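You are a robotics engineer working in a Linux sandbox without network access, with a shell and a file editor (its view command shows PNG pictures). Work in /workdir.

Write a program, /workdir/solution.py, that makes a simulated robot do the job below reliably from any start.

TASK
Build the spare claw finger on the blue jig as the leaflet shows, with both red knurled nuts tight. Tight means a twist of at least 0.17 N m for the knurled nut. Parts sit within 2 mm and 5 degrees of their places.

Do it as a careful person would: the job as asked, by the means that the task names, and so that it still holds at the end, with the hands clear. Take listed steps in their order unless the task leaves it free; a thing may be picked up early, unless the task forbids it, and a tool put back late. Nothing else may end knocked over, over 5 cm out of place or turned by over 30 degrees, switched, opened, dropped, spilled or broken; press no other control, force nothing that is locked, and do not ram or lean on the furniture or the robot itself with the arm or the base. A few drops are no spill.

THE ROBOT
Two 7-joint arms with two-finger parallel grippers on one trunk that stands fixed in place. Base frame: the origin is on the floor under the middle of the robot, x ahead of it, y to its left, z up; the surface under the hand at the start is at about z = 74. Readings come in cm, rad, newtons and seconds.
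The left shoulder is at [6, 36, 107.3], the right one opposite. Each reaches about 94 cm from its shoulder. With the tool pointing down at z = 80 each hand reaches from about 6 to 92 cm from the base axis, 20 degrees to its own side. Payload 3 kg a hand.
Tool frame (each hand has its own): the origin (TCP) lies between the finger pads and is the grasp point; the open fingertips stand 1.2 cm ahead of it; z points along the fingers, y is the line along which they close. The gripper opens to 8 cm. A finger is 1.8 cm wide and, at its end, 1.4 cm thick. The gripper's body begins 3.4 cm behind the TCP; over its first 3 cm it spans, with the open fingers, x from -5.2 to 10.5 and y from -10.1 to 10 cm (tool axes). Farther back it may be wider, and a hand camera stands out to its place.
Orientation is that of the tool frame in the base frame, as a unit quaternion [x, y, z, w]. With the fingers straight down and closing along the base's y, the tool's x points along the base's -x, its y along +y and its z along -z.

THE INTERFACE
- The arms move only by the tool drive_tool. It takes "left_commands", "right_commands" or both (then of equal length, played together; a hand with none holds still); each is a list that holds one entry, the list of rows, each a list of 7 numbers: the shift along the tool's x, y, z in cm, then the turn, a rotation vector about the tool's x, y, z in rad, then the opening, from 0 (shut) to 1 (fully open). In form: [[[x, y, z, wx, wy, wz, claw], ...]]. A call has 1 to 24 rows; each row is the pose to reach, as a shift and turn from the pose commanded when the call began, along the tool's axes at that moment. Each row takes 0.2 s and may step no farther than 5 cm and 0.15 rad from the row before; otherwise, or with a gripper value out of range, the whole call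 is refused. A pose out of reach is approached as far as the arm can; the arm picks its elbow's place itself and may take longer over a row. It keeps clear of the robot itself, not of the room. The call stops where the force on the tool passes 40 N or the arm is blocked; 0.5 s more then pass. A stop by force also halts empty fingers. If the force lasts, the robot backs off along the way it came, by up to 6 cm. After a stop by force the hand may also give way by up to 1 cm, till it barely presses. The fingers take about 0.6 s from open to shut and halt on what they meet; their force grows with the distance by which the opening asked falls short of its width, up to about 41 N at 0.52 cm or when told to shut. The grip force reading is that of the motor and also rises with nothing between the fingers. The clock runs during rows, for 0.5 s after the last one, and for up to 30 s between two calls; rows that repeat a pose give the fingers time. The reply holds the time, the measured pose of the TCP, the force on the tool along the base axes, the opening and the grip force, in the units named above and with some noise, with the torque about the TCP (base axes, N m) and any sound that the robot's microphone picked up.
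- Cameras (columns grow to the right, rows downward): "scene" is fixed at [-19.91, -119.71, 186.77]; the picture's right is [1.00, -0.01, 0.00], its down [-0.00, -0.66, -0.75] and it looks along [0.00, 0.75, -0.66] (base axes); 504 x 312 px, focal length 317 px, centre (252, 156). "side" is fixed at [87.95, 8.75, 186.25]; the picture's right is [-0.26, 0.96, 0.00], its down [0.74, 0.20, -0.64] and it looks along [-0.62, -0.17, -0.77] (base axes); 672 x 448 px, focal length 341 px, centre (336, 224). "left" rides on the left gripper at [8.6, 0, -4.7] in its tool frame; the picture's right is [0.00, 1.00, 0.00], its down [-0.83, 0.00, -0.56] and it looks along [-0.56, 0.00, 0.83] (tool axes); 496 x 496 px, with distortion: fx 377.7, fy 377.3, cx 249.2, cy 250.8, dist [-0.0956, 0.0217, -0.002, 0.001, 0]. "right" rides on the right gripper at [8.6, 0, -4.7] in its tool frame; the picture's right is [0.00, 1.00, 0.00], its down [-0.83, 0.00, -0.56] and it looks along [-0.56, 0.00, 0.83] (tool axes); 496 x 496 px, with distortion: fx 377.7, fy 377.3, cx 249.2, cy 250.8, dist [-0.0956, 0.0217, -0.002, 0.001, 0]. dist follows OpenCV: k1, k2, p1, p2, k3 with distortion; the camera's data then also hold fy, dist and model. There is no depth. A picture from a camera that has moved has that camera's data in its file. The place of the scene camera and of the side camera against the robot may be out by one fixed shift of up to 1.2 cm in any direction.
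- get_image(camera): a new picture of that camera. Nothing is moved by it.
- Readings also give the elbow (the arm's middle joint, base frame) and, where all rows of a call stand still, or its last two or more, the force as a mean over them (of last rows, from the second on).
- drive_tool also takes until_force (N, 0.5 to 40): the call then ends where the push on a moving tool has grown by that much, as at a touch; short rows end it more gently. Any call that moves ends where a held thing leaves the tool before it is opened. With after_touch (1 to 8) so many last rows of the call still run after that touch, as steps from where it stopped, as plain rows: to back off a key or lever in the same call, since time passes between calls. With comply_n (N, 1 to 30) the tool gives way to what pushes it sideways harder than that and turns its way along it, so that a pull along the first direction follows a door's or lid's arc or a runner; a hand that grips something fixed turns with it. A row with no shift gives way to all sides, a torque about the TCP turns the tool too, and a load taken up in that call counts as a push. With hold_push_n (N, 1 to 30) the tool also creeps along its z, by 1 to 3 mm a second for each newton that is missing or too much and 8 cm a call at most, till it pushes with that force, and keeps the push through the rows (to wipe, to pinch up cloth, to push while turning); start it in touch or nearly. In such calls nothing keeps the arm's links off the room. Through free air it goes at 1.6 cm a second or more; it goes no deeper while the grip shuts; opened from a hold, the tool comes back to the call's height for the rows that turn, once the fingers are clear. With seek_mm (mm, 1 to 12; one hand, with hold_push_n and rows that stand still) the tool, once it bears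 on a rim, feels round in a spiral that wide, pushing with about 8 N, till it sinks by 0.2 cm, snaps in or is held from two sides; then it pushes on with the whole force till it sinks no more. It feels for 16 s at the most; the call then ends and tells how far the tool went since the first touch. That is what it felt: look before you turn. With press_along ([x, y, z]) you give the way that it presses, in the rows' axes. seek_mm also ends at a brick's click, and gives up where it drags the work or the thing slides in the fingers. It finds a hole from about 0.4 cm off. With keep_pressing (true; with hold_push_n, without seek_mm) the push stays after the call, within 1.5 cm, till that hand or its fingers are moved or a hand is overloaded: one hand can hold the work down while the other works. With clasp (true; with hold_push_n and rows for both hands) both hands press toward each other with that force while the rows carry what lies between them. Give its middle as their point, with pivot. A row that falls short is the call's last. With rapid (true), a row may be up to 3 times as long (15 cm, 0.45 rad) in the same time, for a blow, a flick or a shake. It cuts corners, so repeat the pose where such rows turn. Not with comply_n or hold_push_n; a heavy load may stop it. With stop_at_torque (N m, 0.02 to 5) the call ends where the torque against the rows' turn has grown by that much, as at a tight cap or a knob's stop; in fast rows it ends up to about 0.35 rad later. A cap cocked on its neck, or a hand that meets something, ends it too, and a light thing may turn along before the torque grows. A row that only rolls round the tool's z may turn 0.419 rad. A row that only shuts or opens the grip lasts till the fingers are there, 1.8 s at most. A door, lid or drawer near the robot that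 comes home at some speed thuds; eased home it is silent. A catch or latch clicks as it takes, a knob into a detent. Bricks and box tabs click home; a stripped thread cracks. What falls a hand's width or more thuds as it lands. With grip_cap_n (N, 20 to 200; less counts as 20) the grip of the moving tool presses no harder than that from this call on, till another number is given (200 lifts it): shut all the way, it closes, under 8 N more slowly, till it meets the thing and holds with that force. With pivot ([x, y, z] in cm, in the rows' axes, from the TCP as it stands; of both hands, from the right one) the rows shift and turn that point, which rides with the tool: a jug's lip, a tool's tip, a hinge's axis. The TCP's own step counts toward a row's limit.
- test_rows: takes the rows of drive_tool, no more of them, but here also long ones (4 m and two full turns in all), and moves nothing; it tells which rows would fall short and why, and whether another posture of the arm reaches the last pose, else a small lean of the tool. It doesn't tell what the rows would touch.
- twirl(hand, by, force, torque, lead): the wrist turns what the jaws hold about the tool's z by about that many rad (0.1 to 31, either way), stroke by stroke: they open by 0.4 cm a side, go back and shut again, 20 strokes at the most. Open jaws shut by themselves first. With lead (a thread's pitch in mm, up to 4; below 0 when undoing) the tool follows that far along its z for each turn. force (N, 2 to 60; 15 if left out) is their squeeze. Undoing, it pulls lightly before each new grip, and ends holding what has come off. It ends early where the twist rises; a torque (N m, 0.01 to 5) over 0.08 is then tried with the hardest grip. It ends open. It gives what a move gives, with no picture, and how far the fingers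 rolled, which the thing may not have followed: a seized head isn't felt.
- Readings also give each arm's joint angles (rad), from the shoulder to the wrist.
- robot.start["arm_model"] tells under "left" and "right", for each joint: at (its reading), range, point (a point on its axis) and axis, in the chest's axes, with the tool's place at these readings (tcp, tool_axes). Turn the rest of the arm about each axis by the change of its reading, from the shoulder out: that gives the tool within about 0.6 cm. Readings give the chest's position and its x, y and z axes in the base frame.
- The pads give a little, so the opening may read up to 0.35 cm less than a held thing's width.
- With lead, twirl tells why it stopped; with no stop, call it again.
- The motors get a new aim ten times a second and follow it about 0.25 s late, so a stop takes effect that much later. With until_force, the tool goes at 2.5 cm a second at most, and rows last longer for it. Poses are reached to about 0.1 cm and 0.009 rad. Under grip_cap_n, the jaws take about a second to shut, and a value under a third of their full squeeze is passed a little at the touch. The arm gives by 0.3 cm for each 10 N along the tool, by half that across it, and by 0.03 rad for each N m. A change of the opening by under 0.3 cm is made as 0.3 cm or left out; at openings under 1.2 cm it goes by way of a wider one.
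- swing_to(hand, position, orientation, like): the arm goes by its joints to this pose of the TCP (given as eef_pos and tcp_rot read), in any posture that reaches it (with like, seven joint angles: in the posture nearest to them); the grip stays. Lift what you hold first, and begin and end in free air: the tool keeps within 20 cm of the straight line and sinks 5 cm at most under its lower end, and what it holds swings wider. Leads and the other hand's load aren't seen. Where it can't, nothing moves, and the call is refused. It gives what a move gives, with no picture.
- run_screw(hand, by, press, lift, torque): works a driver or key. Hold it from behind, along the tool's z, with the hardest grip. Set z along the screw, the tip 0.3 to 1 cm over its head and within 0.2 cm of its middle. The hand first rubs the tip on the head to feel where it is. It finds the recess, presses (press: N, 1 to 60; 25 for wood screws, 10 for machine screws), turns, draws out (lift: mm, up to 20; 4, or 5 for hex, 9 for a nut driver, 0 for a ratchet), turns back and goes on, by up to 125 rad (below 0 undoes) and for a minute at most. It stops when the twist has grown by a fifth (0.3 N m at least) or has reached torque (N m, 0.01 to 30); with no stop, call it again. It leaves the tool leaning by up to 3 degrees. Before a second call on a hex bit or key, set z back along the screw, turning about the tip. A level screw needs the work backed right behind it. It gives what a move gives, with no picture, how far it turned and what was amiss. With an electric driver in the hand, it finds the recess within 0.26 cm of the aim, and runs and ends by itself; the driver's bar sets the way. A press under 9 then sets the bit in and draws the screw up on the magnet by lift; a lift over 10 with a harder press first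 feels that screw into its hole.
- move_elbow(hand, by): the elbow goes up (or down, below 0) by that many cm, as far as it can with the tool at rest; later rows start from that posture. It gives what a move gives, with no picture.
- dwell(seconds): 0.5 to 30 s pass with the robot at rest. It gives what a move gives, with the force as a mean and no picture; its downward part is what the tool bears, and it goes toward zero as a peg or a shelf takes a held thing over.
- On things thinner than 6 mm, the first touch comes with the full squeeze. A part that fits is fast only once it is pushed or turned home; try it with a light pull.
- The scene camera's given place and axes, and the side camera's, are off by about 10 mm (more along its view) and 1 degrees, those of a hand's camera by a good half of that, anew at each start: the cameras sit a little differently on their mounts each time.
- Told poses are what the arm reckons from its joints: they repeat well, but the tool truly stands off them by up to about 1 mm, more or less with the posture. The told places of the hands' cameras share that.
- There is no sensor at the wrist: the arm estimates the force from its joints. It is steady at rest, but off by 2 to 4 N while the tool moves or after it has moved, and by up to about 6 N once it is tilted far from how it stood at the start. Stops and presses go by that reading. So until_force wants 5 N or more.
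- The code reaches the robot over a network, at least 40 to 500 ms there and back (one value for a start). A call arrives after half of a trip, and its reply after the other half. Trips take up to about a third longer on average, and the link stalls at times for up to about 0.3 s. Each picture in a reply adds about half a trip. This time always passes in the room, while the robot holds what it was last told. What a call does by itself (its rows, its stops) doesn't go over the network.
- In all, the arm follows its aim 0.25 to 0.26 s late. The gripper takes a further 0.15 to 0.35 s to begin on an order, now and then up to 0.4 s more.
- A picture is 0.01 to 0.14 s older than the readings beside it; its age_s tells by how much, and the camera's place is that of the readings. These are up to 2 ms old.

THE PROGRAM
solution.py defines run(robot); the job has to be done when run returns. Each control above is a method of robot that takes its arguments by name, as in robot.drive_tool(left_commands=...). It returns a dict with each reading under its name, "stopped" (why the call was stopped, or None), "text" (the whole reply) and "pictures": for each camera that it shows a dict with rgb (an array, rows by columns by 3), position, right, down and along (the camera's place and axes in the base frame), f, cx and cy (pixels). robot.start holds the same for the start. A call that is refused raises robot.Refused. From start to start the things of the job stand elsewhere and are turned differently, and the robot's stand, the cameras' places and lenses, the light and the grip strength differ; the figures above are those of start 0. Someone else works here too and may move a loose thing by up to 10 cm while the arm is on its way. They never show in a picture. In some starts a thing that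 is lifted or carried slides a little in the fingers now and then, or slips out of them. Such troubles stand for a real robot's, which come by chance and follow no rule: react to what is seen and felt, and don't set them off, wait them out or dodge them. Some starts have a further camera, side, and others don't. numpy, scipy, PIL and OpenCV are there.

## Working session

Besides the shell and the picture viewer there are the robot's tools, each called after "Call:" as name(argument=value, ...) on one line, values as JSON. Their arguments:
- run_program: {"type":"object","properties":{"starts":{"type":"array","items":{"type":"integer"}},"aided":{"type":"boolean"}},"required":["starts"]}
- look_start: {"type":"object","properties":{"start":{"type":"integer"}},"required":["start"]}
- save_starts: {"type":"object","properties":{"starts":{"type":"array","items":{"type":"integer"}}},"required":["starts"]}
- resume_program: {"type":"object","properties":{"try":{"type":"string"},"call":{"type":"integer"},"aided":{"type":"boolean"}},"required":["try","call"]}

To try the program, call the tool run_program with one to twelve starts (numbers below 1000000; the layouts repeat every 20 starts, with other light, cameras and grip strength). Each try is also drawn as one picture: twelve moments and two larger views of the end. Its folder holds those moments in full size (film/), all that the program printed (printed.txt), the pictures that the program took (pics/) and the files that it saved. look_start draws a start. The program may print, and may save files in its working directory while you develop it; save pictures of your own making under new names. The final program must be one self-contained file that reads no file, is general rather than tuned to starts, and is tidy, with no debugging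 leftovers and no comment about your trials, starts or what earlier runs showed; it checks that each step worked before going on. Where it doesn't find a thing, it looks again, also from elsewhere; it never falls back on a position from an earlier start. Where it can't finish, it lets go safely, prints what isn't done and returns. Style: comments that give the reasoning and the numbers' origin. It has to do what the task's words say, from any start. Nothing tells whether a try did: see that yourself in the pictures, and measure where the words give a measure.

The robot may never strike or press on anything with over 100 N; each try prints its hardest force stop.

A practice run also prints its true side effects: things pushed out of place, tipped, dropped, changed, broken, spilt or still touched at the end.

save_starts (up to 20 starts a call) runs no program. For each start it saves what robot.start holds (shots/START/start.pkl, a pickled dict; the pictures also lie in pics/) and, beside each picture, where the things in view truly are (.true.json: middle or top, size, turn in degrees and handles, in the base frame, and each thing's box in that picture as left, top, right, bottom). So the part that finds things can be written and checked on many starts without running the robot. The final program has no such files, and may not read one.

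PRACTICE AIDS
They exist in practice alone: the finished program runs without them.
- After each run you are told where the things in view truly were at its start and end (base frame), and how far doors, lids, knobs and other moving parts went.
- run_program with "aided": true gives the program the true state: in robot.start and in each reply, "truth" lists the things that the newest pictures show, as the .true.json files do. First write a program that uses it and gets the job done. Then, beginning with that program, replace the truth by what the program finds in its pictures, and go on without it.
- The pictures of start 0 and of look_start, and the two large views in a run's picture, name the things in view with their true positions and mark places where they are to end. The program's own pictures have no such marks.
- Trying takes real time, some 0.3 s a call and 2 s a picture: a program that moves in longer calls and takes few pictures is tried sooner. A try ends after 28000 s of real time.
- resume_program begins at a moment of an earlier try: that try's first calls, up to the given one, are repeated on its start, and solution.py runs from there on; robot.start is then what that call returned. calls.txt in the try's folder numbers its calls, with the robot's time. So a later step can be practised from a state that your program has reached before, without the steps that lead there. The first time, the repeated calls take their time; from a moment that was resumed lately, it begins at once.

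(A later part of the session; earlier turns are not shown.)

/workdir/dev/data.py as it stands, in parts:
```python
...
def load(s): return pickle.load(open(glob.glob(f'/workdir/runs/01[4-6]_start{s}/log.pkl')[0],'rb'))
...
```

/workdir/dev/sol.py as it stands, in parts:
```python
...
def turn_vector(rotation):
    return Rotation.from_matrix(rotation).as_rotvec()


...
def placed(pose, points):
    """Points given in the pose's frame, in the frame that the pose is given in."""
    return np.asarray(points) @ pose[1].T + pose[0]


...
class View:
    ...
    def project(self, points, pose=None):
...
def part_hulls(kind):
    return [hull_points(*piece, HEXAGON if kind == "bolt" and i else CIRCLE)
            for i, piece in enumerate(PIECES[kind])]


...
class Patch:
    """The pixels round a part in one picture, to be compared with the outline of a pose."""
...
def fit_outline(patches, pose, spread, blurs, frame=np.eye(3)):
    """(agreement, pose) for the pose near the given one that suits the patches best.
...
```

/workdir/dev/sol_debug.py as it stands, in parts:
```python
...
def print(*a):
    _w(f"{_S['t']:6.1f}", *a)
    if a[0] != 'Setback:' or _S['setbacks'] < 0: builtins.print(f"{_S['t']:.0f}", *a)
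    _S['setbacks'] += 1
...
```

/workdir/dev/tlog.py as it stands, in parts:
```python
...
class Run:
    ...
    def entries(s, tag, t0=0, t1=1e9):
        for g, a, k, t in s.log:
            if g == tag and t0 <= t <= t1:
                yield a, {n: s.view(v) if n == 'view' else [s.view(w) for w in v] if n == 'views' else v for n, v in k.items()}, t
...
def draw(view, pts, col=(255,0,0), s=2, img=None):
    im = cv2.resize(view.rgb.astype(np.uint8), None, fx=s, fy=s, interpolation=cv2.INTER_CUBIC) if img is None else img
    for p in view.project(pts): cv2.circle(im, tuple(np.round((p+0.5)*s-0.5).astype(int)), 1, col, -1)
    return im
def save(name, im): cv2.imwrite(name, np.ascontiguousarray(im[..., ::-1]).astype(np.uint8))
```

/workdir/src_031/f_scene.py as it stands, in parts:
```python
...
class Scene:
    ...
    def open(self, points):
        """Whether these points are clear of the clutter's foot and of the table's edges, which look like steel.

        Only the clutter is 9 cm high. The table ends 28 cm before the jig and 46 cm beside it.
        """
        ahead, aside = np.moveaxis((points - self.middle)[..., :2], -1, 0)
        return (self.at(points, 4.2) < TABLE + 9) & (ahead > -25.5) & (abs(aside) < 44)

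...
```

```bash
cd /workdir; cat src/e_parts.py
```

```text
# ---------------------------------------------------------------------------
# Small parts: stacks of cylinders, fitted to their outlines in several pictures
# ---------------------------------------------------------------------------
# Each piece is (from, to, radius) along the part's z, which points up once it is built in.
PIECES = {
    "bolt": [(-1.6, 1.95, 0.3), (-2.0, -1.6, 0.577)],
    "spacer": [(-1.0, 1.0, 0.61)],
    "roller": [(-1.0, 1.0, 1.1), (-1.35, 1.35, 0.3)],
    "bushing": [(-1.0, 1.0, 0.8), (-1.35, 1.35, 0.5)],
    "nut": [(-0.22, 0.73, 1.12), (-0.73, -0.22, 0.66)],
}
ANGLES = np.arange(24) * np.pi / 12
CIRCLE = np.stack([np.cos(ANGLES), np.sin(ANGLES)], 1)
HEXAGON = CIRCLE * (np.cos(np.pi / 6) / np.cos(ANGLES % (np.pi / 3) - np.pi / 6))[:, None]


def hull_points(low, high, radius, section=CIRCLE):
    return np.concatenate([lifted(section * radius, low), lifted(section * radius, high)])


def part_hulls(kind):
    return [hull_points(*piece, HEXAGON if kind == "bolt" and i else CIRCLE)
            for i, piece in enumerate(PIECES[kind])]


def coloured_hulls(kind):
    """The convex pieces that show the part's colour, then the spots on its two ends that do not."""
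    hulls = part_hulls(kind)
    if kind == "roller":
        return np.array([hulls[0], hull_points(-1.35, -1.0, 0.27), hull_points(1.0, 1.35, 0.27)]), 1
    if kind in ("nut", "bushing"):
        end = max(piece[1] for piece in PIECES[kind])
        return np.array(hulls + [hull_points(z, z, 0.3) for z in (-end, end)]), 2
    return np.array(hulls), len(hulls)


class Patch:
    """The pixels round a part in one picture, to be compared with the outline of a pose."""

    def __init__(self, view, kind, centre, reach, scene, samples=26):
        self.view, (self.hulls, self.solid) = view, coloured_hulls(kind)
        scale = view.focal[0] / max(local(view.pose, centre)[2], 3)
        self.step = max(1.0, reach * scale / samples)
        ticks = np.arange(-reach * scale, reach * scale, self.step)
        offsets = np.stack(np.meshgrid(ticks, ticks), -1).reshape(-1, 2)
        pixels = view.project(centre) + offsets[np.linalg.norm(offsets, axis=1) < reach * scale]
        pixels = pixels[(sample(view["clear"], pixels, 0) > 0.99) & ~np.isnan(sample(view[kind], pixels))]
        if scene and len(pixels):
            pixels = pixels[(sample(view[kind], pixels) > 0.5) | ~scene.hides(view, pixels, centre)]
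        self.seen = sample(view[kind], pixels)
        self.extent = (pixels @ CIRCLE.T).T.astype(np.float32)
        self.scale = scale
        # Metal mirrors the wood in places, so colour that is missing inside its outline counts less.
        # On a bolt these are the lower sides, which makes it look 1 mm higher than it is.
        self.shown = {"bolt": 0.45, "bushing": 0.7}.get(kind, 1)
        self.lift = 0.1 * UP * (kind == "bolt")

    def distance(self, pose):
        """How far, in pixels, each pixel lies outside the coloured part at this pose."""
        support = (self.view.project(placed(pose, self.hulls) + self.lift) @ CIRCLE.T).max(1).astype(np.float32)
        outside = (self.extent - support[:self.solid, :, None]).max(1).min(0)
        if len(support) > self.solid:
            facing = local(pose, self.view.pose[0])[2]
            if abs(facing) > 1.5:
                spot = support[self.solid + int(facing > 0)]
                outside = np.maximum(outside, -(self.extent - spot[:, None]).max(0))
        return outside

    def drawn(self, pose, blur=0, swell=0):
        soft = max(blur * self.scale, 0.7 * self.step, 0.8)
        return 0.5 - 0.5 * np.tanh((self.distance(pose) - np.tanh(swell)) / soft)

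    def gaps(self, pose, blur, swell):
        gaps = self.drawn(pose, blur, swell) - self.seen
        return np.where(gaps > 0, self.shown * gaps, gaps)


def agreement(patches, pose, swell=0):
    """Overlap of drawn and seen outlines over their union, counted to 8 mm round the part."""
    both = either = 0
    for patch in patches:
        near = patch.distance(pose) < 0.8 * patch.scale
        drawn, seen = patch.drawn(pose, 0, swell)[near], patch.seen[near]
        both, either = both + np.minimum(drawn, seen).sum(), either + np.maximum(drawn, seen).sum()
    return float(both / (either + 20))


def shifted(pose, step, frame):
    """The pose after a shift and a turn that are given in the axes `frame`."""
    return pose[0] + frame @ step[:3], turn(frame @ step[3:6]) @ pose[1]


def fit_outline(patches, pose, spread, blurs, frame=np.eye(3)):
    """(agreement, pose) for the pose near the given one that suits the patches best.

    Coarse blurs come first. A blurred camera swells or shrinks all outlines by
    up to a pixel; that is fitted too, or it would be taken for a tilt.
    """
    x, spread = np.zeros(7), np.r_[spread, 0.1]
    for blur in blurs:
        def gaps(x):
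            moved = shifted(pose, x, frame)
            return np.concatenate([patch.gaps(moved, blur, x[6]) for patch in patches])

        x = solve(gaps, spread, [0.8], x)
    return agreement(patches, shifted(pose, x, frame), x[6]), shifted(pose, x, frame)


def bolt_edges(eye):
    """Points on the edges of a bolt that show from `eye`, and the edges' directions, in the bolt's frame."""
    (_, tip, radius), (foot, shoulder, corner) = PIECES["bolt"]
    facing, aside = CIRCLE[2::4] @ eye[:2] > corner * np.cos(np.pi / 6), radius * unit(np.cross(UP, eye))
    lines = [(side * aside + shoulder * UP, side * aside + tip * UP, 8) for side in (1, -1)]
    for k, (a, b) in enumerate(zip(corner * CIRCLE[::4], corner * np.roll(CIRCLE[::4], -1, 0))):
        lines += [(lifted(a, z), lifted(b, z), 6) for z, up in ((shoulder, 1), (foot, -1))
                  if facing[k] or up * (eye[2] - z) > 0]
        if facing[k] != facing[k - 1]:
            lines.append((lifted(a, foot), lifted(a, shoulder), 3))
    points = np.concatenate([np.linspace(a, b, count + 2)[1:-1] for a, b, count in lines])
    along = np.concatenate([[b - a] * count for a, b, count in lines])
    # The shank hides a point if the line of sight passes through it.
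    sight = eye - points
    passing = points + sight * np.clip(-(points * sight)[:, :2].sum(1) / (sight[:, :2] ** 2).sum(1), 0, 1)[:, None]
    beside = np.linalg.norm(passing[:, :2], axis=1) > 0.93 * radius
    shown = beside | (passing[:, 2] < shoulder) | (passing[:, 2] > tip)
    return points[shown], along[shown]


def fit_bolt_edges(views, pose, shifts):
    """(sharpness, pose) for the spin and the one of these shifts at which a bolt's edges are sharpest.

    Steel takes on the colours round it, but its edges always show: they give its hexagon's turn to 6 degrees.
    """
    fits = []
    for axes in (pose[1] @ yawed(spin) for spin in np.radians(np.arange(0, 60, 3))):
        total = count = 0
        for view in views:
            points, along = bolt_edges(local((pose[0], axes), view.pose[0]))
            points = placed((pose[0], axes), points)
            tangent = unit(view.project(points + 0.01 * along @ axes.T) - view.project(points))
            pixels = view.project(points + shifts[:, None])
            step = np.linalg.norm(sample(view["rightward"], pixels) * tangent[:, 1:]
                                  - sample(view["downward"], pixels) * tangent[:, :1], axis=-1)
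            clear = sample(view["clear"], pixels, 0)
            total, count = total + (clear * step / (step + 12)).sum(1), count + clear.sum(1)
        sharpness = total / (count + 5)
        fits.append((float(sharpness.max()), (pose[0] + shifts[sharpness.argmax()], axes)))
    return max(fits, key=lambda found: found[0])


def pointing(axis):
    """A rotation whose z is the axis: the shortest swing from straight up."""
    swing = np.cross(UP, axis)
    size = np.linalg.norm(swing)
    return turn((swing / size if size > 1e-6 else np.array([1.0, 0, 0])) * np.arctan2(size, axis[2]))


def first_axes(kind):
    """Directions to start a fit from. Only bolts and nuts have two different ends."""
    leaning = [np.r_[np.sin(0.8) * d, np.cos(0.8)] for d in CIRCLE[::6]]
    lying = [np.r_[d, 0] for d in CIRCLE[::3]]
    if kind == "bolt":
        return [UP] + lying
    return [UP] + leaning + (lying[::2] + [-UP] if kind == "nut" else lying[:4])


def fit_part(kind, views, centre, scene):
    """(score, pose) of the part near `centre`: the agreement, less where it could not rest so."""
    corners = np.concatenate(part_hulls(kind))
    size = np.linalg.norm(corners, axis=1).max()

    def ranked(patches, poses, blurs):
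        fits = [fit_outline(patches, pose, [0.7, 0.7, 0.7, 0.4, 0.4, 0.4], blurs) for pose in poses]
        return sorted(((score * scene.bears(placed(pose, corners)), pose) for score, pose in fits),
                      key=lambda found: -found[0])

    rough = ranked([Patch(view, kind, centre, size + 1.3, scene, 14) for view in views],
                   [(centre, pointing(axis)) for axis in first_axes(kind)], [0.25, 0.15, 0.08, 0.05])
    if rough[0][0] < 0.2:
        return rough[0]
    return ranked([Patch(view, kind, rough[0][1][0], size + 0.9, scene) for view in views],
                  [pose for _, pose in rough[:3]], [0.05, 0, 0, 0])[0]


def refine_part(kind, views, centre, scene):
    """As fit_part, for close views. What leans by under 10 degrees stands upright, since it would not stay so."""
    score, pose = fit_part(kind, views, centre, scene)
    if kind == "bolt":
        score = np.sqrt(score * fit_bolt_edges(views, pose, lattice(*[np.linspace(-0.18, 0.18, 7)] * 3))[0])
    if pose[1][2, 2] > np.cos(np.radians(10)):
        patches = [Patch(view, kind, pose[0], 2.6, scene, 45) for view in views]
        pose = fit_outline(patches, (pose[0], np.eye(3)), [0.3, 0.3, 0.3, 1e-4, 1e-4, 1e-4], [0] * 5)[1]
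        afloat = pose[0][2] + min(piece[0] for piece in PIECES[kind]) - scene.at(pose[0])
        if abs(afloat) < 0.2:
            pose = pose[0] - UP * afloat, pose[1]
    elif kind == "bolt":
        # A lying bolt is too thin for the pictures' 1 mm of error, so an end near the ground is set on it.
        ends = placed(pose, [(0, 0, -1.8), (0, 0, 1.95)])
        afloat = ends[:, 2] - (0.5, 0.3) - scene.at(ends, -0.3)
        head, tip = ends - np.outer(afloat * (abs(afloat) < 0.35), UP)
        pose = head + 1.8 * unit(tip - head), pointing(unit(tip - head))
    return score, pose
```

```bash
cd /workdir/dev; cat build.sh; cat > t13.py <<'E'
from tlog import *
r = Run(sys.argv[1]); ims=[]
for a,k,t in r.entries('inspect', float(sys.argv[2]), float(sys.argv[3])):
    v=k['view']; kind=a[0]; held=k['held']
    pose = placed(v.tool, held[0]), v.tool[1] @ held[1]
    patches, blurs = [Patch(v, kind, pose[0], 2.9, None, 60)], [0.15, 0.08, 0.04, 0, 0, 0]
    fits = [fit_outline(patches, pose, spread, blurs, v.tool[1]) for spread in (
                [1e-5] * 6, [1e-5, 1e-5, 0.2, 1e-5, 1e-5, 1e-5], [0.05, 1e-5, 0.2, 1e-5, 0.1, 1e-5])]
    print(t, [round(f[0],3) for f in fits])
    c=v.project(pose[0]).astype(int); s=4
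    im=draw(v, placed(pose,np.concatenate(part_hulls(kind))), (255,0,0), s)
    im=draw(v, placed(fits[2][1],np.concatenate(part_hulls(kind))), (0,0,255), s, im)
    m=cv2.resize(np.nan_to_num(v[kind]*255*v['clear'],nan=100).astype(np.uint8),None,fx=s,fy=s)
    m=np.dstack([m]*3)
    y0,x0=max(0,(c[1]-80)*s),(c[0]-80)*s
    ims.append(np.vstack([im[y0:y0+160*s,x0:x0+160*s],m[y0:y0+160*s,x0:x0+160*s]]))
save('a.png',np.hstack(ims[:3]))
E
python t13.py 037_start102 430 460
```

```text
#!/bin/bash
# build.sh [d [RESUME [LIMIT]]]
cat /workdir/src/[a-z]_*.py > /workdir/dev/sol.py
cat /workdir/dev/sol.py /workdir/dev/debug_tail.py > /workdir/dev/sol_debug.py
if [ "$1" = d ]; then
  cp /workdir/dev/sol_debug.py /workdir/solution.py
  [ -n "$2" ] && [ "$2" != - ] && sed -i "s#^RESUME = None#RESUME = '/workdir/runs/$2.pkl'#" /workdir/solution.py
  [ -n "$3" ] && sed -i "s#^LIMIT = .*#LIMIT = $3#" /workdir/solution.py
fi
if [ "$1" = f ]; then grep -v "^ *trace_\(log\|round\)(" /workdir/dev/sol.py > /workdir/solution.py; fi
exit 0
439.0 [0.768, 0.842, 0.894]
452.1 [0.929, 0.932, 0.936]
```

View /workdir/dev/a.png

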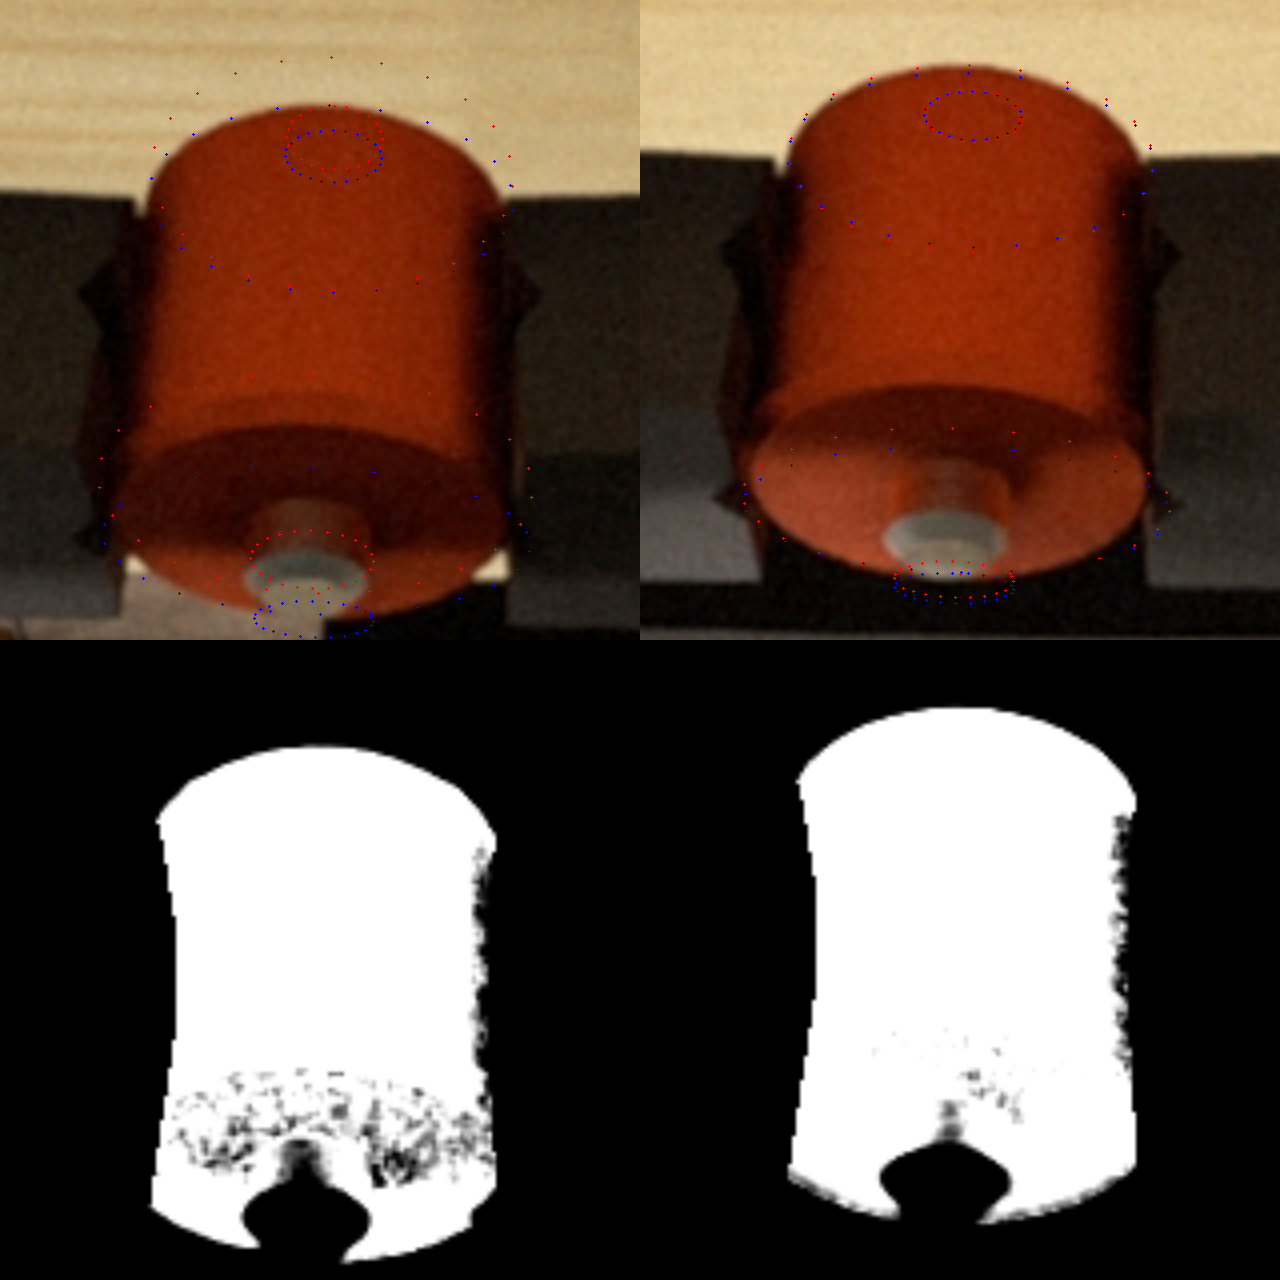

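```bash
cd /workdir/dev; ls ../runs | grep -c . ; ls -d ../runs/0{2,3}*/log.pkl | sed 's/_start.*//' | sort | uniq -c; python - <<'E'
from tlog import *
r=Run('037_start102')
for a,k,t in r.entries('inspect',430,440):
    print([x for x in k['view'].truth if 'roller' in x['name']])
E
nproc; free -g | head -2
```

```text
126
      8 ../runs/022
     12 ../runs/023
     10 ../runs/024
     10 ../runs/028
      8 ../runs/029
      1 ../runs/030
      1 ../runs/031
      8 ../runs/032
      6 ../runs/037
[{'name': 'grip roller', 'centre': [56.9, 5.1, 82.9], 'size': [2.2, 2.2, 2.7], 'yaw': 119.0, 'tilt': 0, 'foot_top_z': [81.6, 84.3]}]
2
               total        used        free      shared  buff/cache   available
Mem:               3           0           2           0           0           3
```

```bash
cd /workdir/dev; cat > t14.py <<'E'
from tlog import *
import os
N = {'spacer':'black spacer','bushing':'pivot bushing','roller':'grip roller','nut':'knurled nut'}
out=[]
runs=[d.split('/')[-2] for d in sorted(glob.glob('/workdir/runs/0*/log.pkl')) if d.split('/')[-2][:3] in ('023','024','028','029','032','037')]
runs=runs[int(sys.argv[1])::2]
S=[[1e-5]*6,[1e-5,1e-5,.2,1e-5,1e-5,1e-5],[.2,1e-5,.2,1e-5,1e-5,1e-5],[.05,1e-5,.2,1e-5,.1,1e-5],[.2,1e-5,.2,1e-5,.1,1e-5]]
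for run in runs:
    try: r=Run(run)
    except Exception as e: print(run,e); continue
    if len(r.files)<len(r.meta): print(run,'files'); continue
    for a,k,t in r.entries('inspect'):
        kind=a[0]
        if kind not in N: continue
        v=k['view']; held=k['held']
        T=[x for x in v.truth if x['name']==N[kind]]
        pose = placed(v.tool, held[0]), v.tool[1] @ held[1]
        if not T: continue
        tr=min(T,key=lambda x:np.linalg.norm(x['centre']-pose[0]))
        if np.linalg.norm(tr['centre']-pose[0])>1.5: continue
        patches, blurs = [Patch(v, kind, pose[0], 2.9, None, 60)], [0.15, 0.08, 0.04, 0, 0, 0]
        fits=[fit_outline(patches,pose,s,blurs,v.tool[1]) for s in S]
        out.append(dict(run=run,t=t,kind=kind,side=v.side,tilt=tr['tilt'],held=held,
            score=[f[0] for f in fits], ptilt=[np.degrees(np.arccos(min(1,abs(f[1][1][2,2])))) for f in fits],
            swing=[np.degrees(turn_vector(v.tool[1].T@f[1][1]@held[1].T))[1] for f in fits],
            shift=[(f[1][0]-pose[0])@v.tool[1] for f in fits],
            err=[(f[1][0]-tr['centre'])@v.tool[1] for f in fits]))
pickle.dump(out,open(f'insp{sys.argv[1]}.pkl','wb'))
E
export OMP_NUM_THREADS=1; time (python t14.py 0 & python t14.py 1; wait)
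```

```text
real	2m30.269s
user	4m19.581s
sys	0m1.791s
```

```bash
cd /workdir/dev; cat > t15.py <<'E'
import pickle, numpy as np
np.set_printoptions(suppress=True, precision=2, linewidth=200)
D=pickle.load(open('insp0.pkl','rb'))+pickle.load(open('insp1.pkl','rb'))
print(len(D))
rules={'now':([0,1,3],[0,.03,.06]),'fixed':([0],[0]),'xz':([0,1,2,3],[0,.03,.05,.08]),'xz2':([0,1,2,4],[0,.03,.05,.08]),'xz3':([0,1,2,4],[0,.03,.05,.1]),'xz4':([0,1,2,4],[0,.03,.04,.07]),'xz5':([0,1,2,4],[0,.04,.06,.09])}
for kind in ('roller','bushing','spacer','nut'):
    E=[d for d in D if d['kind']==kind]
    print(kind,len(E))
    for n,(idx,pen) in rules.items():
        ch=[idx[int(np.argmax(np.array(d['score'])[idx]-pen))] for d in E]
        te=np.array([abs(d['ptilt'][c]-min(d['tilt'],180-d['tilt'])) for d,c in zip(E,ch)])
        ex=np.array([d['err'][c] for d,c in zip(E,ch)])
        print(f'  {n:6s}',np.bincount(ch,minlength=5),'tilt>4:',(te>4).sum(),'>7:',(te>7).sum(),'x rms %.3f >.15: %d >.25: %d'%(np.sqrt((ex[:,0]**2).mean()),(abs(ex[:,0])>.15).sum(),(abs(ex[:,0])>.25).sum()),'z mean %.2f sd %.3f >.2: %d'%(ex[:,2].mean(),ex[:,2].std(),(abs(ex[:,2])>.2).sum()))
idx,pen=rules['now']
for d in D:
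    c=idx[int(np.argmax(np.array(d['score'])[idx]-pen))]
    if c==3 or abs(d['ptilt'][c]-min(d['tilt'],180-d['tilt']))>4:
        print(d['run'],int(d['t']),d['kind'],d['side'][0],c,np.array(d['score']),'true',d['tilt'],'p',np.array(d['ptilt']).round()[[0,3,4]],'errx',np.array(d['err'])[:,0],'errz',np.array(d['err'])[[0,1,2,4],2])
E
python t15.py
```

```text
588
roller 94
  now    [74 11  0  9  0] tilt>4: 25 >7: 23 x rms 0.084 >.15: 8 >.25: 0 z mean -0.03 sd 0.067 >.2: 1
  fixed  [94  0  0  0  0] tilt>4: 18 >7: 16 x rms 0.088 >.15: 9 >.25: 0 z mean -0.03 sd 0.089 >.2: 4
  xz     [72  9 13  0  0] tilt>4: 18 >7: 16 x rms 0.180 >.15: 20 >.25: 13 z mean -0.00 sd 0.114 >.2: 10
  xz2    [72  9 13  0  0] tilt>4: 18 >7: 16 x rms 0.180 >.15: 20 >.25: 13 z mean -0.00 sd 0.114 >.2: 10
  xz3    [72  9 13  0  0] tilt>4: 18 >7: 16 x rms 0.180 >.15: 20 >.25: 13 z mean -0.00 sd 0.114 >.2: 10
  xz4    [62  2 29  0  1] tilt>4: 19 >7: 17 x rms 0.246 >.15: 35 >.25: 30 z mean 0.04 sd 0.129 >.2: 16
  xz5    [81  5  8  0  0] tilt>4: 18 >7: 16 x rms 0.139 >.15: 15 >.25: 8 z mean -0.01 sd 0.097 >.2: 6
bushing 72
  now    [57 15  0  0  0] tilt>4: 0 >7: 0 x rms 0.072 >.15: 3 >.25: 0 z mean -0.04 sd 0.150 >.2: 2
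  fixed  [72  0  0  0  0] tilt>4: 0 >7: 0 x rms 0.072 >.15: 3 >.25: 0 z mean -0.06 sd 0.223 >.2: 5
  xz     [57  9  6  0  0] tilt>4: 0 >7: 0 x rms 0.120 >.15: 9 >.25: 5 z mean -0.03 sd 0.191 >.2: 3
  xz2    [57  9  6  0  0] tilt>4: 0 >7: 0 x rms 0.120 >.15: 9 >.25: 5 z mean -0.03 sd 0.191 >.2: 3
  xz3    [57  9  6  0  0] tilt>4: 0 >7: 0 x rms 0.120 >.15: 9 >.25: 5 z mean -0.03 sd 0.191 >.2: 3
  xz4    [53  7 12  0  0] tilt>4: 0 >7: 0 x rms 0.155 >.15: 15 >.25: 10 z mean -0.02 sd 0.214 >.2: 4
  xz5    [60  7  5  0  0] tilt>4: 0 >7: 0 x rms 0.115 >.15: 8 >.25: 4 z mean -0.03 sd 0.190 >.2: 3
spacer 108
  now    [92 16  0  0  0] tilt>4: 0 >7: 0 x rms 0.070 >.15: 4 >.25: 0 z mean -0.00 sd 0.068 >.2: 2
  fixed  [108   0   0   0   0] tilt>4: 0 >7: 0 x rms 0.070 >.15: 4 >.25: 0 z mean 0.00 sd 0.060 >.2: 1
  xz     [88 10 10  0  0] tilt>4: 0 >7: 0 x rms 0.243 >.15: 14 >.25: 8 z mean -0.04 sd 0.185 >.2: 9
  xz2    [88 10 10  0  0] tilt>4: 0 >7: 0 x rms 0.243 >.15: 14 >.25: 8 z mean -0.04 sd 0.185 >.2: 9
  xz3    [88 10 10  0  0] tilt>4: 0 >7: 0 x rms 0.243 >.15: 14 >.25: 8 z mean -0.04 sd 0.185 >.2: 9
  xz4    [87  8 13  0  0] tilt>4: 0 >7: 0 x rms 0.247 >.15: 17 >.25: 9 z mean -0.03 sd 0.187 >.2: 10
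  xz5    [93  6  9  0  0] tilt>4: 0 >7: 0 x rms 0.240 >.15: 13 >.25: 7 z mean -0.03 sd 0.182 >.2: 8
nut 314
  now    [239  70   0   5   0] tilt>4: 7 >7: 1 x rms 0.075 >.15: 14 >.25: 0 z mean 0.01 sd 0.056 >.2: 1
  fixed  [314   0   0   0   0] tilt>4: 6 >7: 1 x rms 0.075 >.15: 14 >.25: 0 z mean 0.02 sd 0.059 >.2: 3
  xz     [237  69   8   0   0] tilt>4: 6 >7: 1 x rms 0.113 >.15: 21 >.25: 7 z mean 0.02 sd 0.084 >.2: 6
  xz2    [237  69   8   0   0] tilt>4: 6 >7: 1 x rms 0.113 >.15: 21 >.25: 7 z mean 0.02 sd 0.084 >.2: 6
  xz3    [237  69   8   0   0] tilt>4: 6 >7: 1 x rms 0.113 >.15: 21 >.25: 7 z mean 0.02 sd 0.084 >.2: 6
  xz4    [232  61  21   0   0] tilt>4: 6 >7: 1 x rms 0.129 >.15: 31 >.25: 12 z mean 0.02 sd 0.094 >.2: 10
  xz5    [256  53   5   0   0] tilt>4: 6 >7: 1 x rms 0.102 >.15: 18 >.25: 4 z mean 0.02 sd 0.079 >.2: 4
023_start40 963 nut r 3 [0.73 0.73 0.81 0.8  0.81] true 85 p [90. 79. 84.] errx [ 0.16  0.16 -0.49  0.02 -0.32] errz [0.09 0.03 0.43 0.29]
023_start42 411 roller r 0 [0.87 0.9  0.9  0.9  0.91] true 49 p [45. 43. 45.] errx [-0.07 -0.07 -0.45 -0.12 -0.46] errz [-0.01 -0.09  0.16  0.16]
023_start42 598 nut r 0 [0.88 0.91 0.91 0.91 0.91] true 5 p [0. 1. 2.] errx [-0.08 -0.08 -0.12 -0.12 -0.2 ] errz [ 0.01 -0.05 -0.02  0.04]
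023_start55 974 roller r 3 [0.65 0.79 0.84 0.83 0.84] true 19 p [20. 14. 16.] errx [ 0.14  0.14 -0.37  0.02 -0.22] errz [-0.35 -0.05  0.29  0.19]
024_start37 591 nut r 3 [0.87 0.87 0.92 0.94 0.95] true 8 p [0. 8. 6.] errx [0.12 0.12 0.55 0.24 0.36] errz [-0.16 -0.2  -0.47 -0.34]
028_start69 777 nut r 0 [0.92 0.93 0.94 0.94 0.94] true 5 p [0. 3. 3.] errx [-0.07 -0.07 -0.28 -0.11 -0.18] errz [-0.06 -0.04  0.09  0.03]
028_start75 479 roller r 3 [0.87 0.89 0.93 0.94 0.95] true 2 p [ 0. 11.  7.] errx [ 0.03  0.03 -0.47 -0.09 -0.34] errz [ 0.06 -0.04  0.32  0.2 ]
028_start75 493 roller r 0 [0.94 0.94 0.94 0.94 0.94] true 11 p [0. 0. 2.] errx [-0.17 -0.17 -0.29 -0.22 -0.35] errz [0.05 0.04 0.12 0.17]
028_start75 507 roller r 0 [0.94 0.94 0.94 0.94 0.94] true 11 p [0. 0. 3.] errx [-0.16 -0.16 -0.27 -0.21 -0.35] errz [-0.03 -0.05  0.03  0.1 ]
028_start75 525 roller r 0 [0.94 0.94 0.94 0.94 0.94] true 11 p [0. 1. 0.] errx [-0.14 -0.14 -0.06 -0.12 -0.06] errz [-0.02  0.   -0.06 -0.06]
029_start80 1373 nut r 3 [0.84 0.84 0.89 0.9  0.91] true 17 p [20. 10. 10.] errx [-0.   -0.   -0.57 -0.03 -0.15] errz [ 0.02 -0.01  0.32 -0.02]
037_start102 439 roller r 3 [0.77 0.84 0.89 0.89 0.9 ] true 0 p [0. 8. 5.] errx [ 0.18  0.18 -0.31 -0.02 -0.23] errz [ 0.07 -0.11  0.14  0.08]
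037_start102 452 roller r 0 [0.93 0.93 0.93 0.94 0.94] true 8 p [0. 2. 2.] errx [-0.01 -0.01 -0.1  -0.03 -0.04] errz [-0.02 -0.04  0.02 -0.03]
037_start102 466 roller r 0 [0.92 0.93 0.93 0.93 0.93] true 8 p [0. 2. 2.] errx [-0.04 -0.04 -0.15 -0.07 -0.1 ] errz [ 0.01 -0.01  0.07  0.03]
037_start102 483 roller r 0 [0.92 0.92 0.93 0.93 0.93] true 8 p [1. 5. 5.] errx [-0.01 -0.01 -0.16 -0.01 -0.01] errz [-0.02 -0.03  0.08 -0.03]
037_start102 520 roller r 3 [0.76 0.86 0.9  0.91 0.91] true 0 p [0. 8. 5.] errx [ 0.19  0.19 -0.29 -0.01 -0.21] errz [ 0.1  -0.11  0.16  0.09]
037_start102 533 roller r 0 [0.93 0.93 0.93 0.93 0.93] true 8 p [0. 3. 3.] errx [-0.11 -0.11 -0.19 -0.11 -0.11] errz [-0.05 -0.08 -0.02 -0.08]
037_start102 547 roller r 0 [0.92 0.92 0.93 0.93 0.93] true 8 p [0. 3. 3.] errx [-0.07 -0.07 -0.16 -0.08 -0.09] errz [-0.03 -0.06  0.01 -0.05]
037_start102 569 roller r 0 [0.92 0.93 0.93 0.94 0.94] true 8 p [0. 5. 4.] errx [ 0.    0.   -0.17 -0.02 -0.05] errz [-0.04 -0.07  0.05 -0.04]
037_start102 606 roller r 3 [0.81 0.87 0.91 0.92 0.92] true 0 p [ 0. 10.  6.] errx [ 0.1   0.1  -0.36 -0.05 -0.25] errz [ 0.11 -0.05  0.21  0.12]
037_start102 619 roller r 0 [0.94 0.94 0.94 0.94 0.94] true 10 p [0. 0. 0.] errx [ 0.01  0.01 -0.04 -0.01 -0.04] errz [-0.05 -0.07 -0.04 -0.04]
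037_start102 631 roller r 0 [0.94 0.94 0.94 0.94 0.94] true 10 p [0. 1. 0.] errx [-0.02 -0.02 -0.07 -0.04 -0.05] errz [-0.09 -0.11 -0.07 -0.09]
037_start102 653 roller r 0 [0.93 0.93 0.94 0.94 0.94] true 9 p [0. 3. 3.] errx [-0.03 -0.03 -0.18 -0.06 -0.09] errz [-0.09 -0.1   0.01 -0.06]
037_start102 689 roller r 3 [0.82 0.86 0.9  0.91 0.9 ] true 0 p [0. 9. 6.] errx [-0.01 -0.01 -0.41 -0.14 -0.29] errz [0.12 0.   0.23 0.13]
037_start102 702 roller r 0 [0.94 0.94 0.94 0.94 0.94] true 9 p [0. 0. 0.] errx [-0.09 -0.09 -0.11 -0.09 -0.1 ] errz [-0.02 -0.04 -0.02 -0.03]
037_start102 715 roller r 0 [0.94 0.95 0.95 0.95 0.95] true 9 p [0. 0. 0.] errx [-0.15 -0.15 -0.15 -0.15 -0.15] errz [ 0.01 -0.01 -0.01 -0.01]
037_start102 739 roller r 0 [0.93 0.93 0.93 0.94 0.94] true 9 p [0. 3. 3.] errx [-0.09 -0.09 -0.18 -0.1  -0.11] errz [ 0.   -0.    0.06  0.01]
037_start102 773 roller r 3 [0.7  0.74 0.79 0.8  0.82] true 2 p [ 0.  9. 14.] errx [ 0.15  0.15 -0.47 -0.1  -0.48] errz [ 0.07 -0.05  0.24  0.25]
037_start102 787 roller r 0 [0.85 0.87 0.89 0.88 0.89] true 9 p [0. 1. 3.] errx [-0.05 -0.05 -0.33 -0.24 -0.35] errz [ 0.05 -0.    0.14  0.17]
037_start102 1300 nut r 1 [0.72 0.89 0.9  0.9  0.9 ] true 5 p [1. 1. 1.] errx [ 0.13  0.13 -0.07  0.03 -0.1 ] errz [ 0.1  -0.14 -0.01  0.02]
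037_start102 1339 nut r 3 [0.78 0.9  0.93 0.93 0.94] true 0 p [0. 4. 3.] errx [ 0.14  0.14 -0.19  0.02 -0.09] errz [ 0.13 -0.03  0.17  0.11]
029_start82 1056 roller r 3 [0.7  0.75 0.78 0.78 0.78] true 49 p [44. 51. 48.] errx [ 0.07  0.07 -0.5  -0.04 -0.33] errz [ 0.11 -0.04  0.28  0.19]
029_start85 1331 nut r 0 [0.83 0.84 0.88 0.84 0.88] true 6 p [1. 1. 3.] errx [ 0.11  0.11 -0.59  0.08 -0.1 ] errz [ 0.02 -0.01  0.58  0.15]
032_start60 1323 nut r 3 [0.7  0.72 0.78 0.77 0.78] true 87 p [90. 81. 86.] errx [ 0.03  0.03 -0.59 -0.09 -0.44] errz [ 0.02 -0.08  0.35  0.23]
037_start103 480 roller r 3 [0.87 0.87 0.89 0.93 0.93] true 4 p [ 0. 16. 12.] errx [-0.05 -0.05 -0.44 -0.16 -0.36] errz [-0.01  0.04  0.31  0.23]
```

```bash
cd /workdir/dev; cat > t16.py <<'E'
import pickle, numpy as np
np.set_printoptions(suppress=True, precision=2, linewidth=200)
D=pickle.load(open('insp0.pkl','rb'))+pickle.load(open('insp1.pkl','rb'))
for kind in ('roller','bushing','spacer','nut'):
    E=[d for d in D if d['kind']==kind and d['score'][1]-d['score'][0]>0.03]
    print(kind)
    for lo,hi in ((-9,-.25),(-.25,-.15),(-.15,0),(0,.15),(.15,.25),(.25,9)):
        F=[d for d in E if lo<=d['shift'][1][2]<hi]
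        if F:
            a=np.array([[d['err'][0][2],d['err'][1][2],d['err'][0][0]] for d in F])
            print('  shift',lo,hi,len(F),'z err before mean %.2f rms %.2f | after mean %.2f rms %.2f | x err %.2f'%(a[:,0].mean(),np.sqrt((a[:,0]**2).mean()),a[:,1].mean(),np.sqrt((a[:,1]**2).mean()),a[:,2].mean()))
for d in D:
    if d['kind']!='nut' and d['score'][1]-d['score'][0]>0.03 and abs(d['shift'][1][2])>.14: print(d['run'],int(d['t']),d['kind'],np.array(d['score'])[:2],'shift %.2f'%d['shift'][1][2],'errz',np.array(d['err'])[:2,2],'errx %.2f'%d['err'][0][0], 'tilt',d['tilt'])
E
python t16.py
```

```text
roller
  shift -0.25 -0.15 8 z err before mean 0.08 rms 0.09 | after mean -0.10 rms 0.11 | x err 0.05
  shift -0.15 0 4 z err before mean 0.08 rms 0.09 | after mean -0.04 rms 0.05 | x err 0.05
  shift 0 0.15 2 z err before mean -0.10 rms 0.10 | after mean 0.02 rms 0.03 | x err -0.15
  shift 0.15 0.25 1 z err before mean -0.14 rms 0.14 | after mean 0.11 rms 0.11 | x err -0.17
  shift 0.25 9 3 z err before mean -0.31 rms 0.31 | after mean 0.01 rms 0.04 | x err -0.06
bushing
  shift -0.25 -0.15 1 z err before mean -0.02 rms 0.02 | after mean -0.17 rms 0.17 | x err 0.04
  shift -0.15 0 4 z err before mean 0.06 rms 0.10 | after mean -0.06 rms 0.11 | x err 0.08
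  shift 0 0.15 4 z err before mean -0.09 rms 0.11 | after mean 0.02 rms 0.07 | x err -0.07
  shift 0.15 0.25 3 z err before mean -0.24 rms 0.24 | after mean -0.03 rms 0.05 | x err -0.02
  shift 0.25 9 3 z err before mean -1.00 rms 1.07 | after mean -0.60 rms 0.70 | x err -0.06
spacer
  shift -0.25 -0.15 4 z err before mean 0.03 rms 0.07 | after mean -0.15 rms 0.17 | x err 0.04
  shift -0.15 0 8 z err before mean 0.04 rms 0.05 | after mean -0.07 rms 0.08 | x err 0.01
  shift 0 0.15 3 z err before mean -0.05 rms 0.07 | after mean 0.02 rms 0.06 | x err -0.09
  shift 0.25 9 1 z err before mean -0.18 rms 0.18 | after mean 0.16 rms 0.16 | x err -0.06
nut
  shift -0.25 -0.15 4 z err before mean 0.09 rms 0.10 | after mean -0.10 rms 0.11 | x err 0.09
  shift -0.15 0 58 z err before mean 0.04 rms 0.06 | after mean -0.04 rms 0.06 | x err -0.01
  shift 0 0.15 5 z err before mean -0.13 rms 0.14 | after mean -0.05 rms 0.08 | x err 0.00
  shift 0.15 0.25 2 z err before mean -0.23 rms 0.23 | after mean -0.04 rms 0.05 | x err 0.07
  shift 0.25 9 2 z err before mean -0.27 rms 0.27 | after mean 0.01 rms 0.02 | x err -0.01
023_start55 974 roller [0.65 0.79] shift 0.31 errz [-0.35 -0.05] errx 0.14 tilt 19
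024_start37 425 roller [0.88 0.94] shift -0.19 errz [ 0.05 -0.14] errx -0.08 tilt 0
024_start48 240 spacer [0.84 0.94] shift 0.34 errz [-0.18  0.16] errx -0.06 tilt 0
024_start53 232 spacer [0.76 0.79] shift -0.18 errz [ 0.05 -0.13] errx -0.06 tilt 0
028_start73 366 roller [0.78 0.9 ] shift 0.30 errz [-0.24  0.06] errx -0.24 tilt 3
029_start80 773 roller [0.92 0.95] shift -0.16 errz [ 0.02 -0.14] errx 0.04 tilt 1
037_start102 282 spacer [0.77 0.83] shift -0.16 errz [ 0.04 -0.12] errx 0.13 tilt 0
037_start102 329 spacer [0.79 0.86] shift -0.16 errz [ 0.1  -0.06] errx 0.08 tilt 0
037_start102 378 roller [0.47 0.5 ] shift -0.20 errz [ 0.13 -0.07] errx 0.03 tilt 48
037_start102 402 roller [0.79 0.89] shift 0.25 errz [-0.14  0.11] errx -0.17 tilt 4
037_start102 439 roller [0.77 0.84] shift -0.18 errz [ 0.07 -0.11] errx 0.18 tilt 0
037_start102 520 roller [0.76 0.86] shift -0.21 errz [ 0.1  -0.11] errx 0.19 tilt 0
037_start102 606 roller [0.81 0.87] shift -0.16 errz [ 0.11 -0.05] errx 0.10 tilt 0
023_start59 425 bushing [0.9  0.94] shift -0.15 errz [-0.02 -0.17] errx 0.04 tilt 0
024_start38 364 bushing [0.78 0.85] shift 0.21 errz [-0.2   0.02] errx -0.09 tilt 1
024_start45 522 roller [0.75 0.89] shift 0.36 errz [-0.34  0.02] errx -0.08 tilt 0
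024_start45 593 bushing [0.29 0.43] shift 0.42 errz [-1.47 -1.05] errx -0.06 tilt 1
024_start45 609 bushing [0.44 0.62] shift 0.42 errz [-1.   -0.58] errx -0.07 tilt 0
024_start45 630 bushing [0.62 0.76] shift 0.34 errz [-0.52 -0.18] errx -0.05 tilt 0
024_start45 652 bushing [0.76 0.83] shift 0.20 errz [-0.26 -0.06] errx -0.01 tilt 1
024_start45 697 bushing [0.77 0.85] shift 0.21 errz [-0.26 -0.05] errx 0.03 tilt 1
024_start59 404 roller [0.9  0.96] shift -0.21 errz [ 0.08 -0.13] errx 0.01 tilt 178
024_start59 467 bushing [0.9  0.94] shift -0.14 errz [-0.04 -0.19] errx 0.10 tilt 0
028_start68 334 roller [0.9  0.94] shift -0.17 errz [ 0.1  -0.07] errx -0.05 tilt 0
029_start82 1056 roller [0.7  0.75] shift -0.14 errz [ 0.11 -0.04] errx 0.07 tilt 49
032_start49 1252 spacer [0.73 0.77] shift -0.20 errz [-0.07 -0.27] errx -0.01 tilt 4
```

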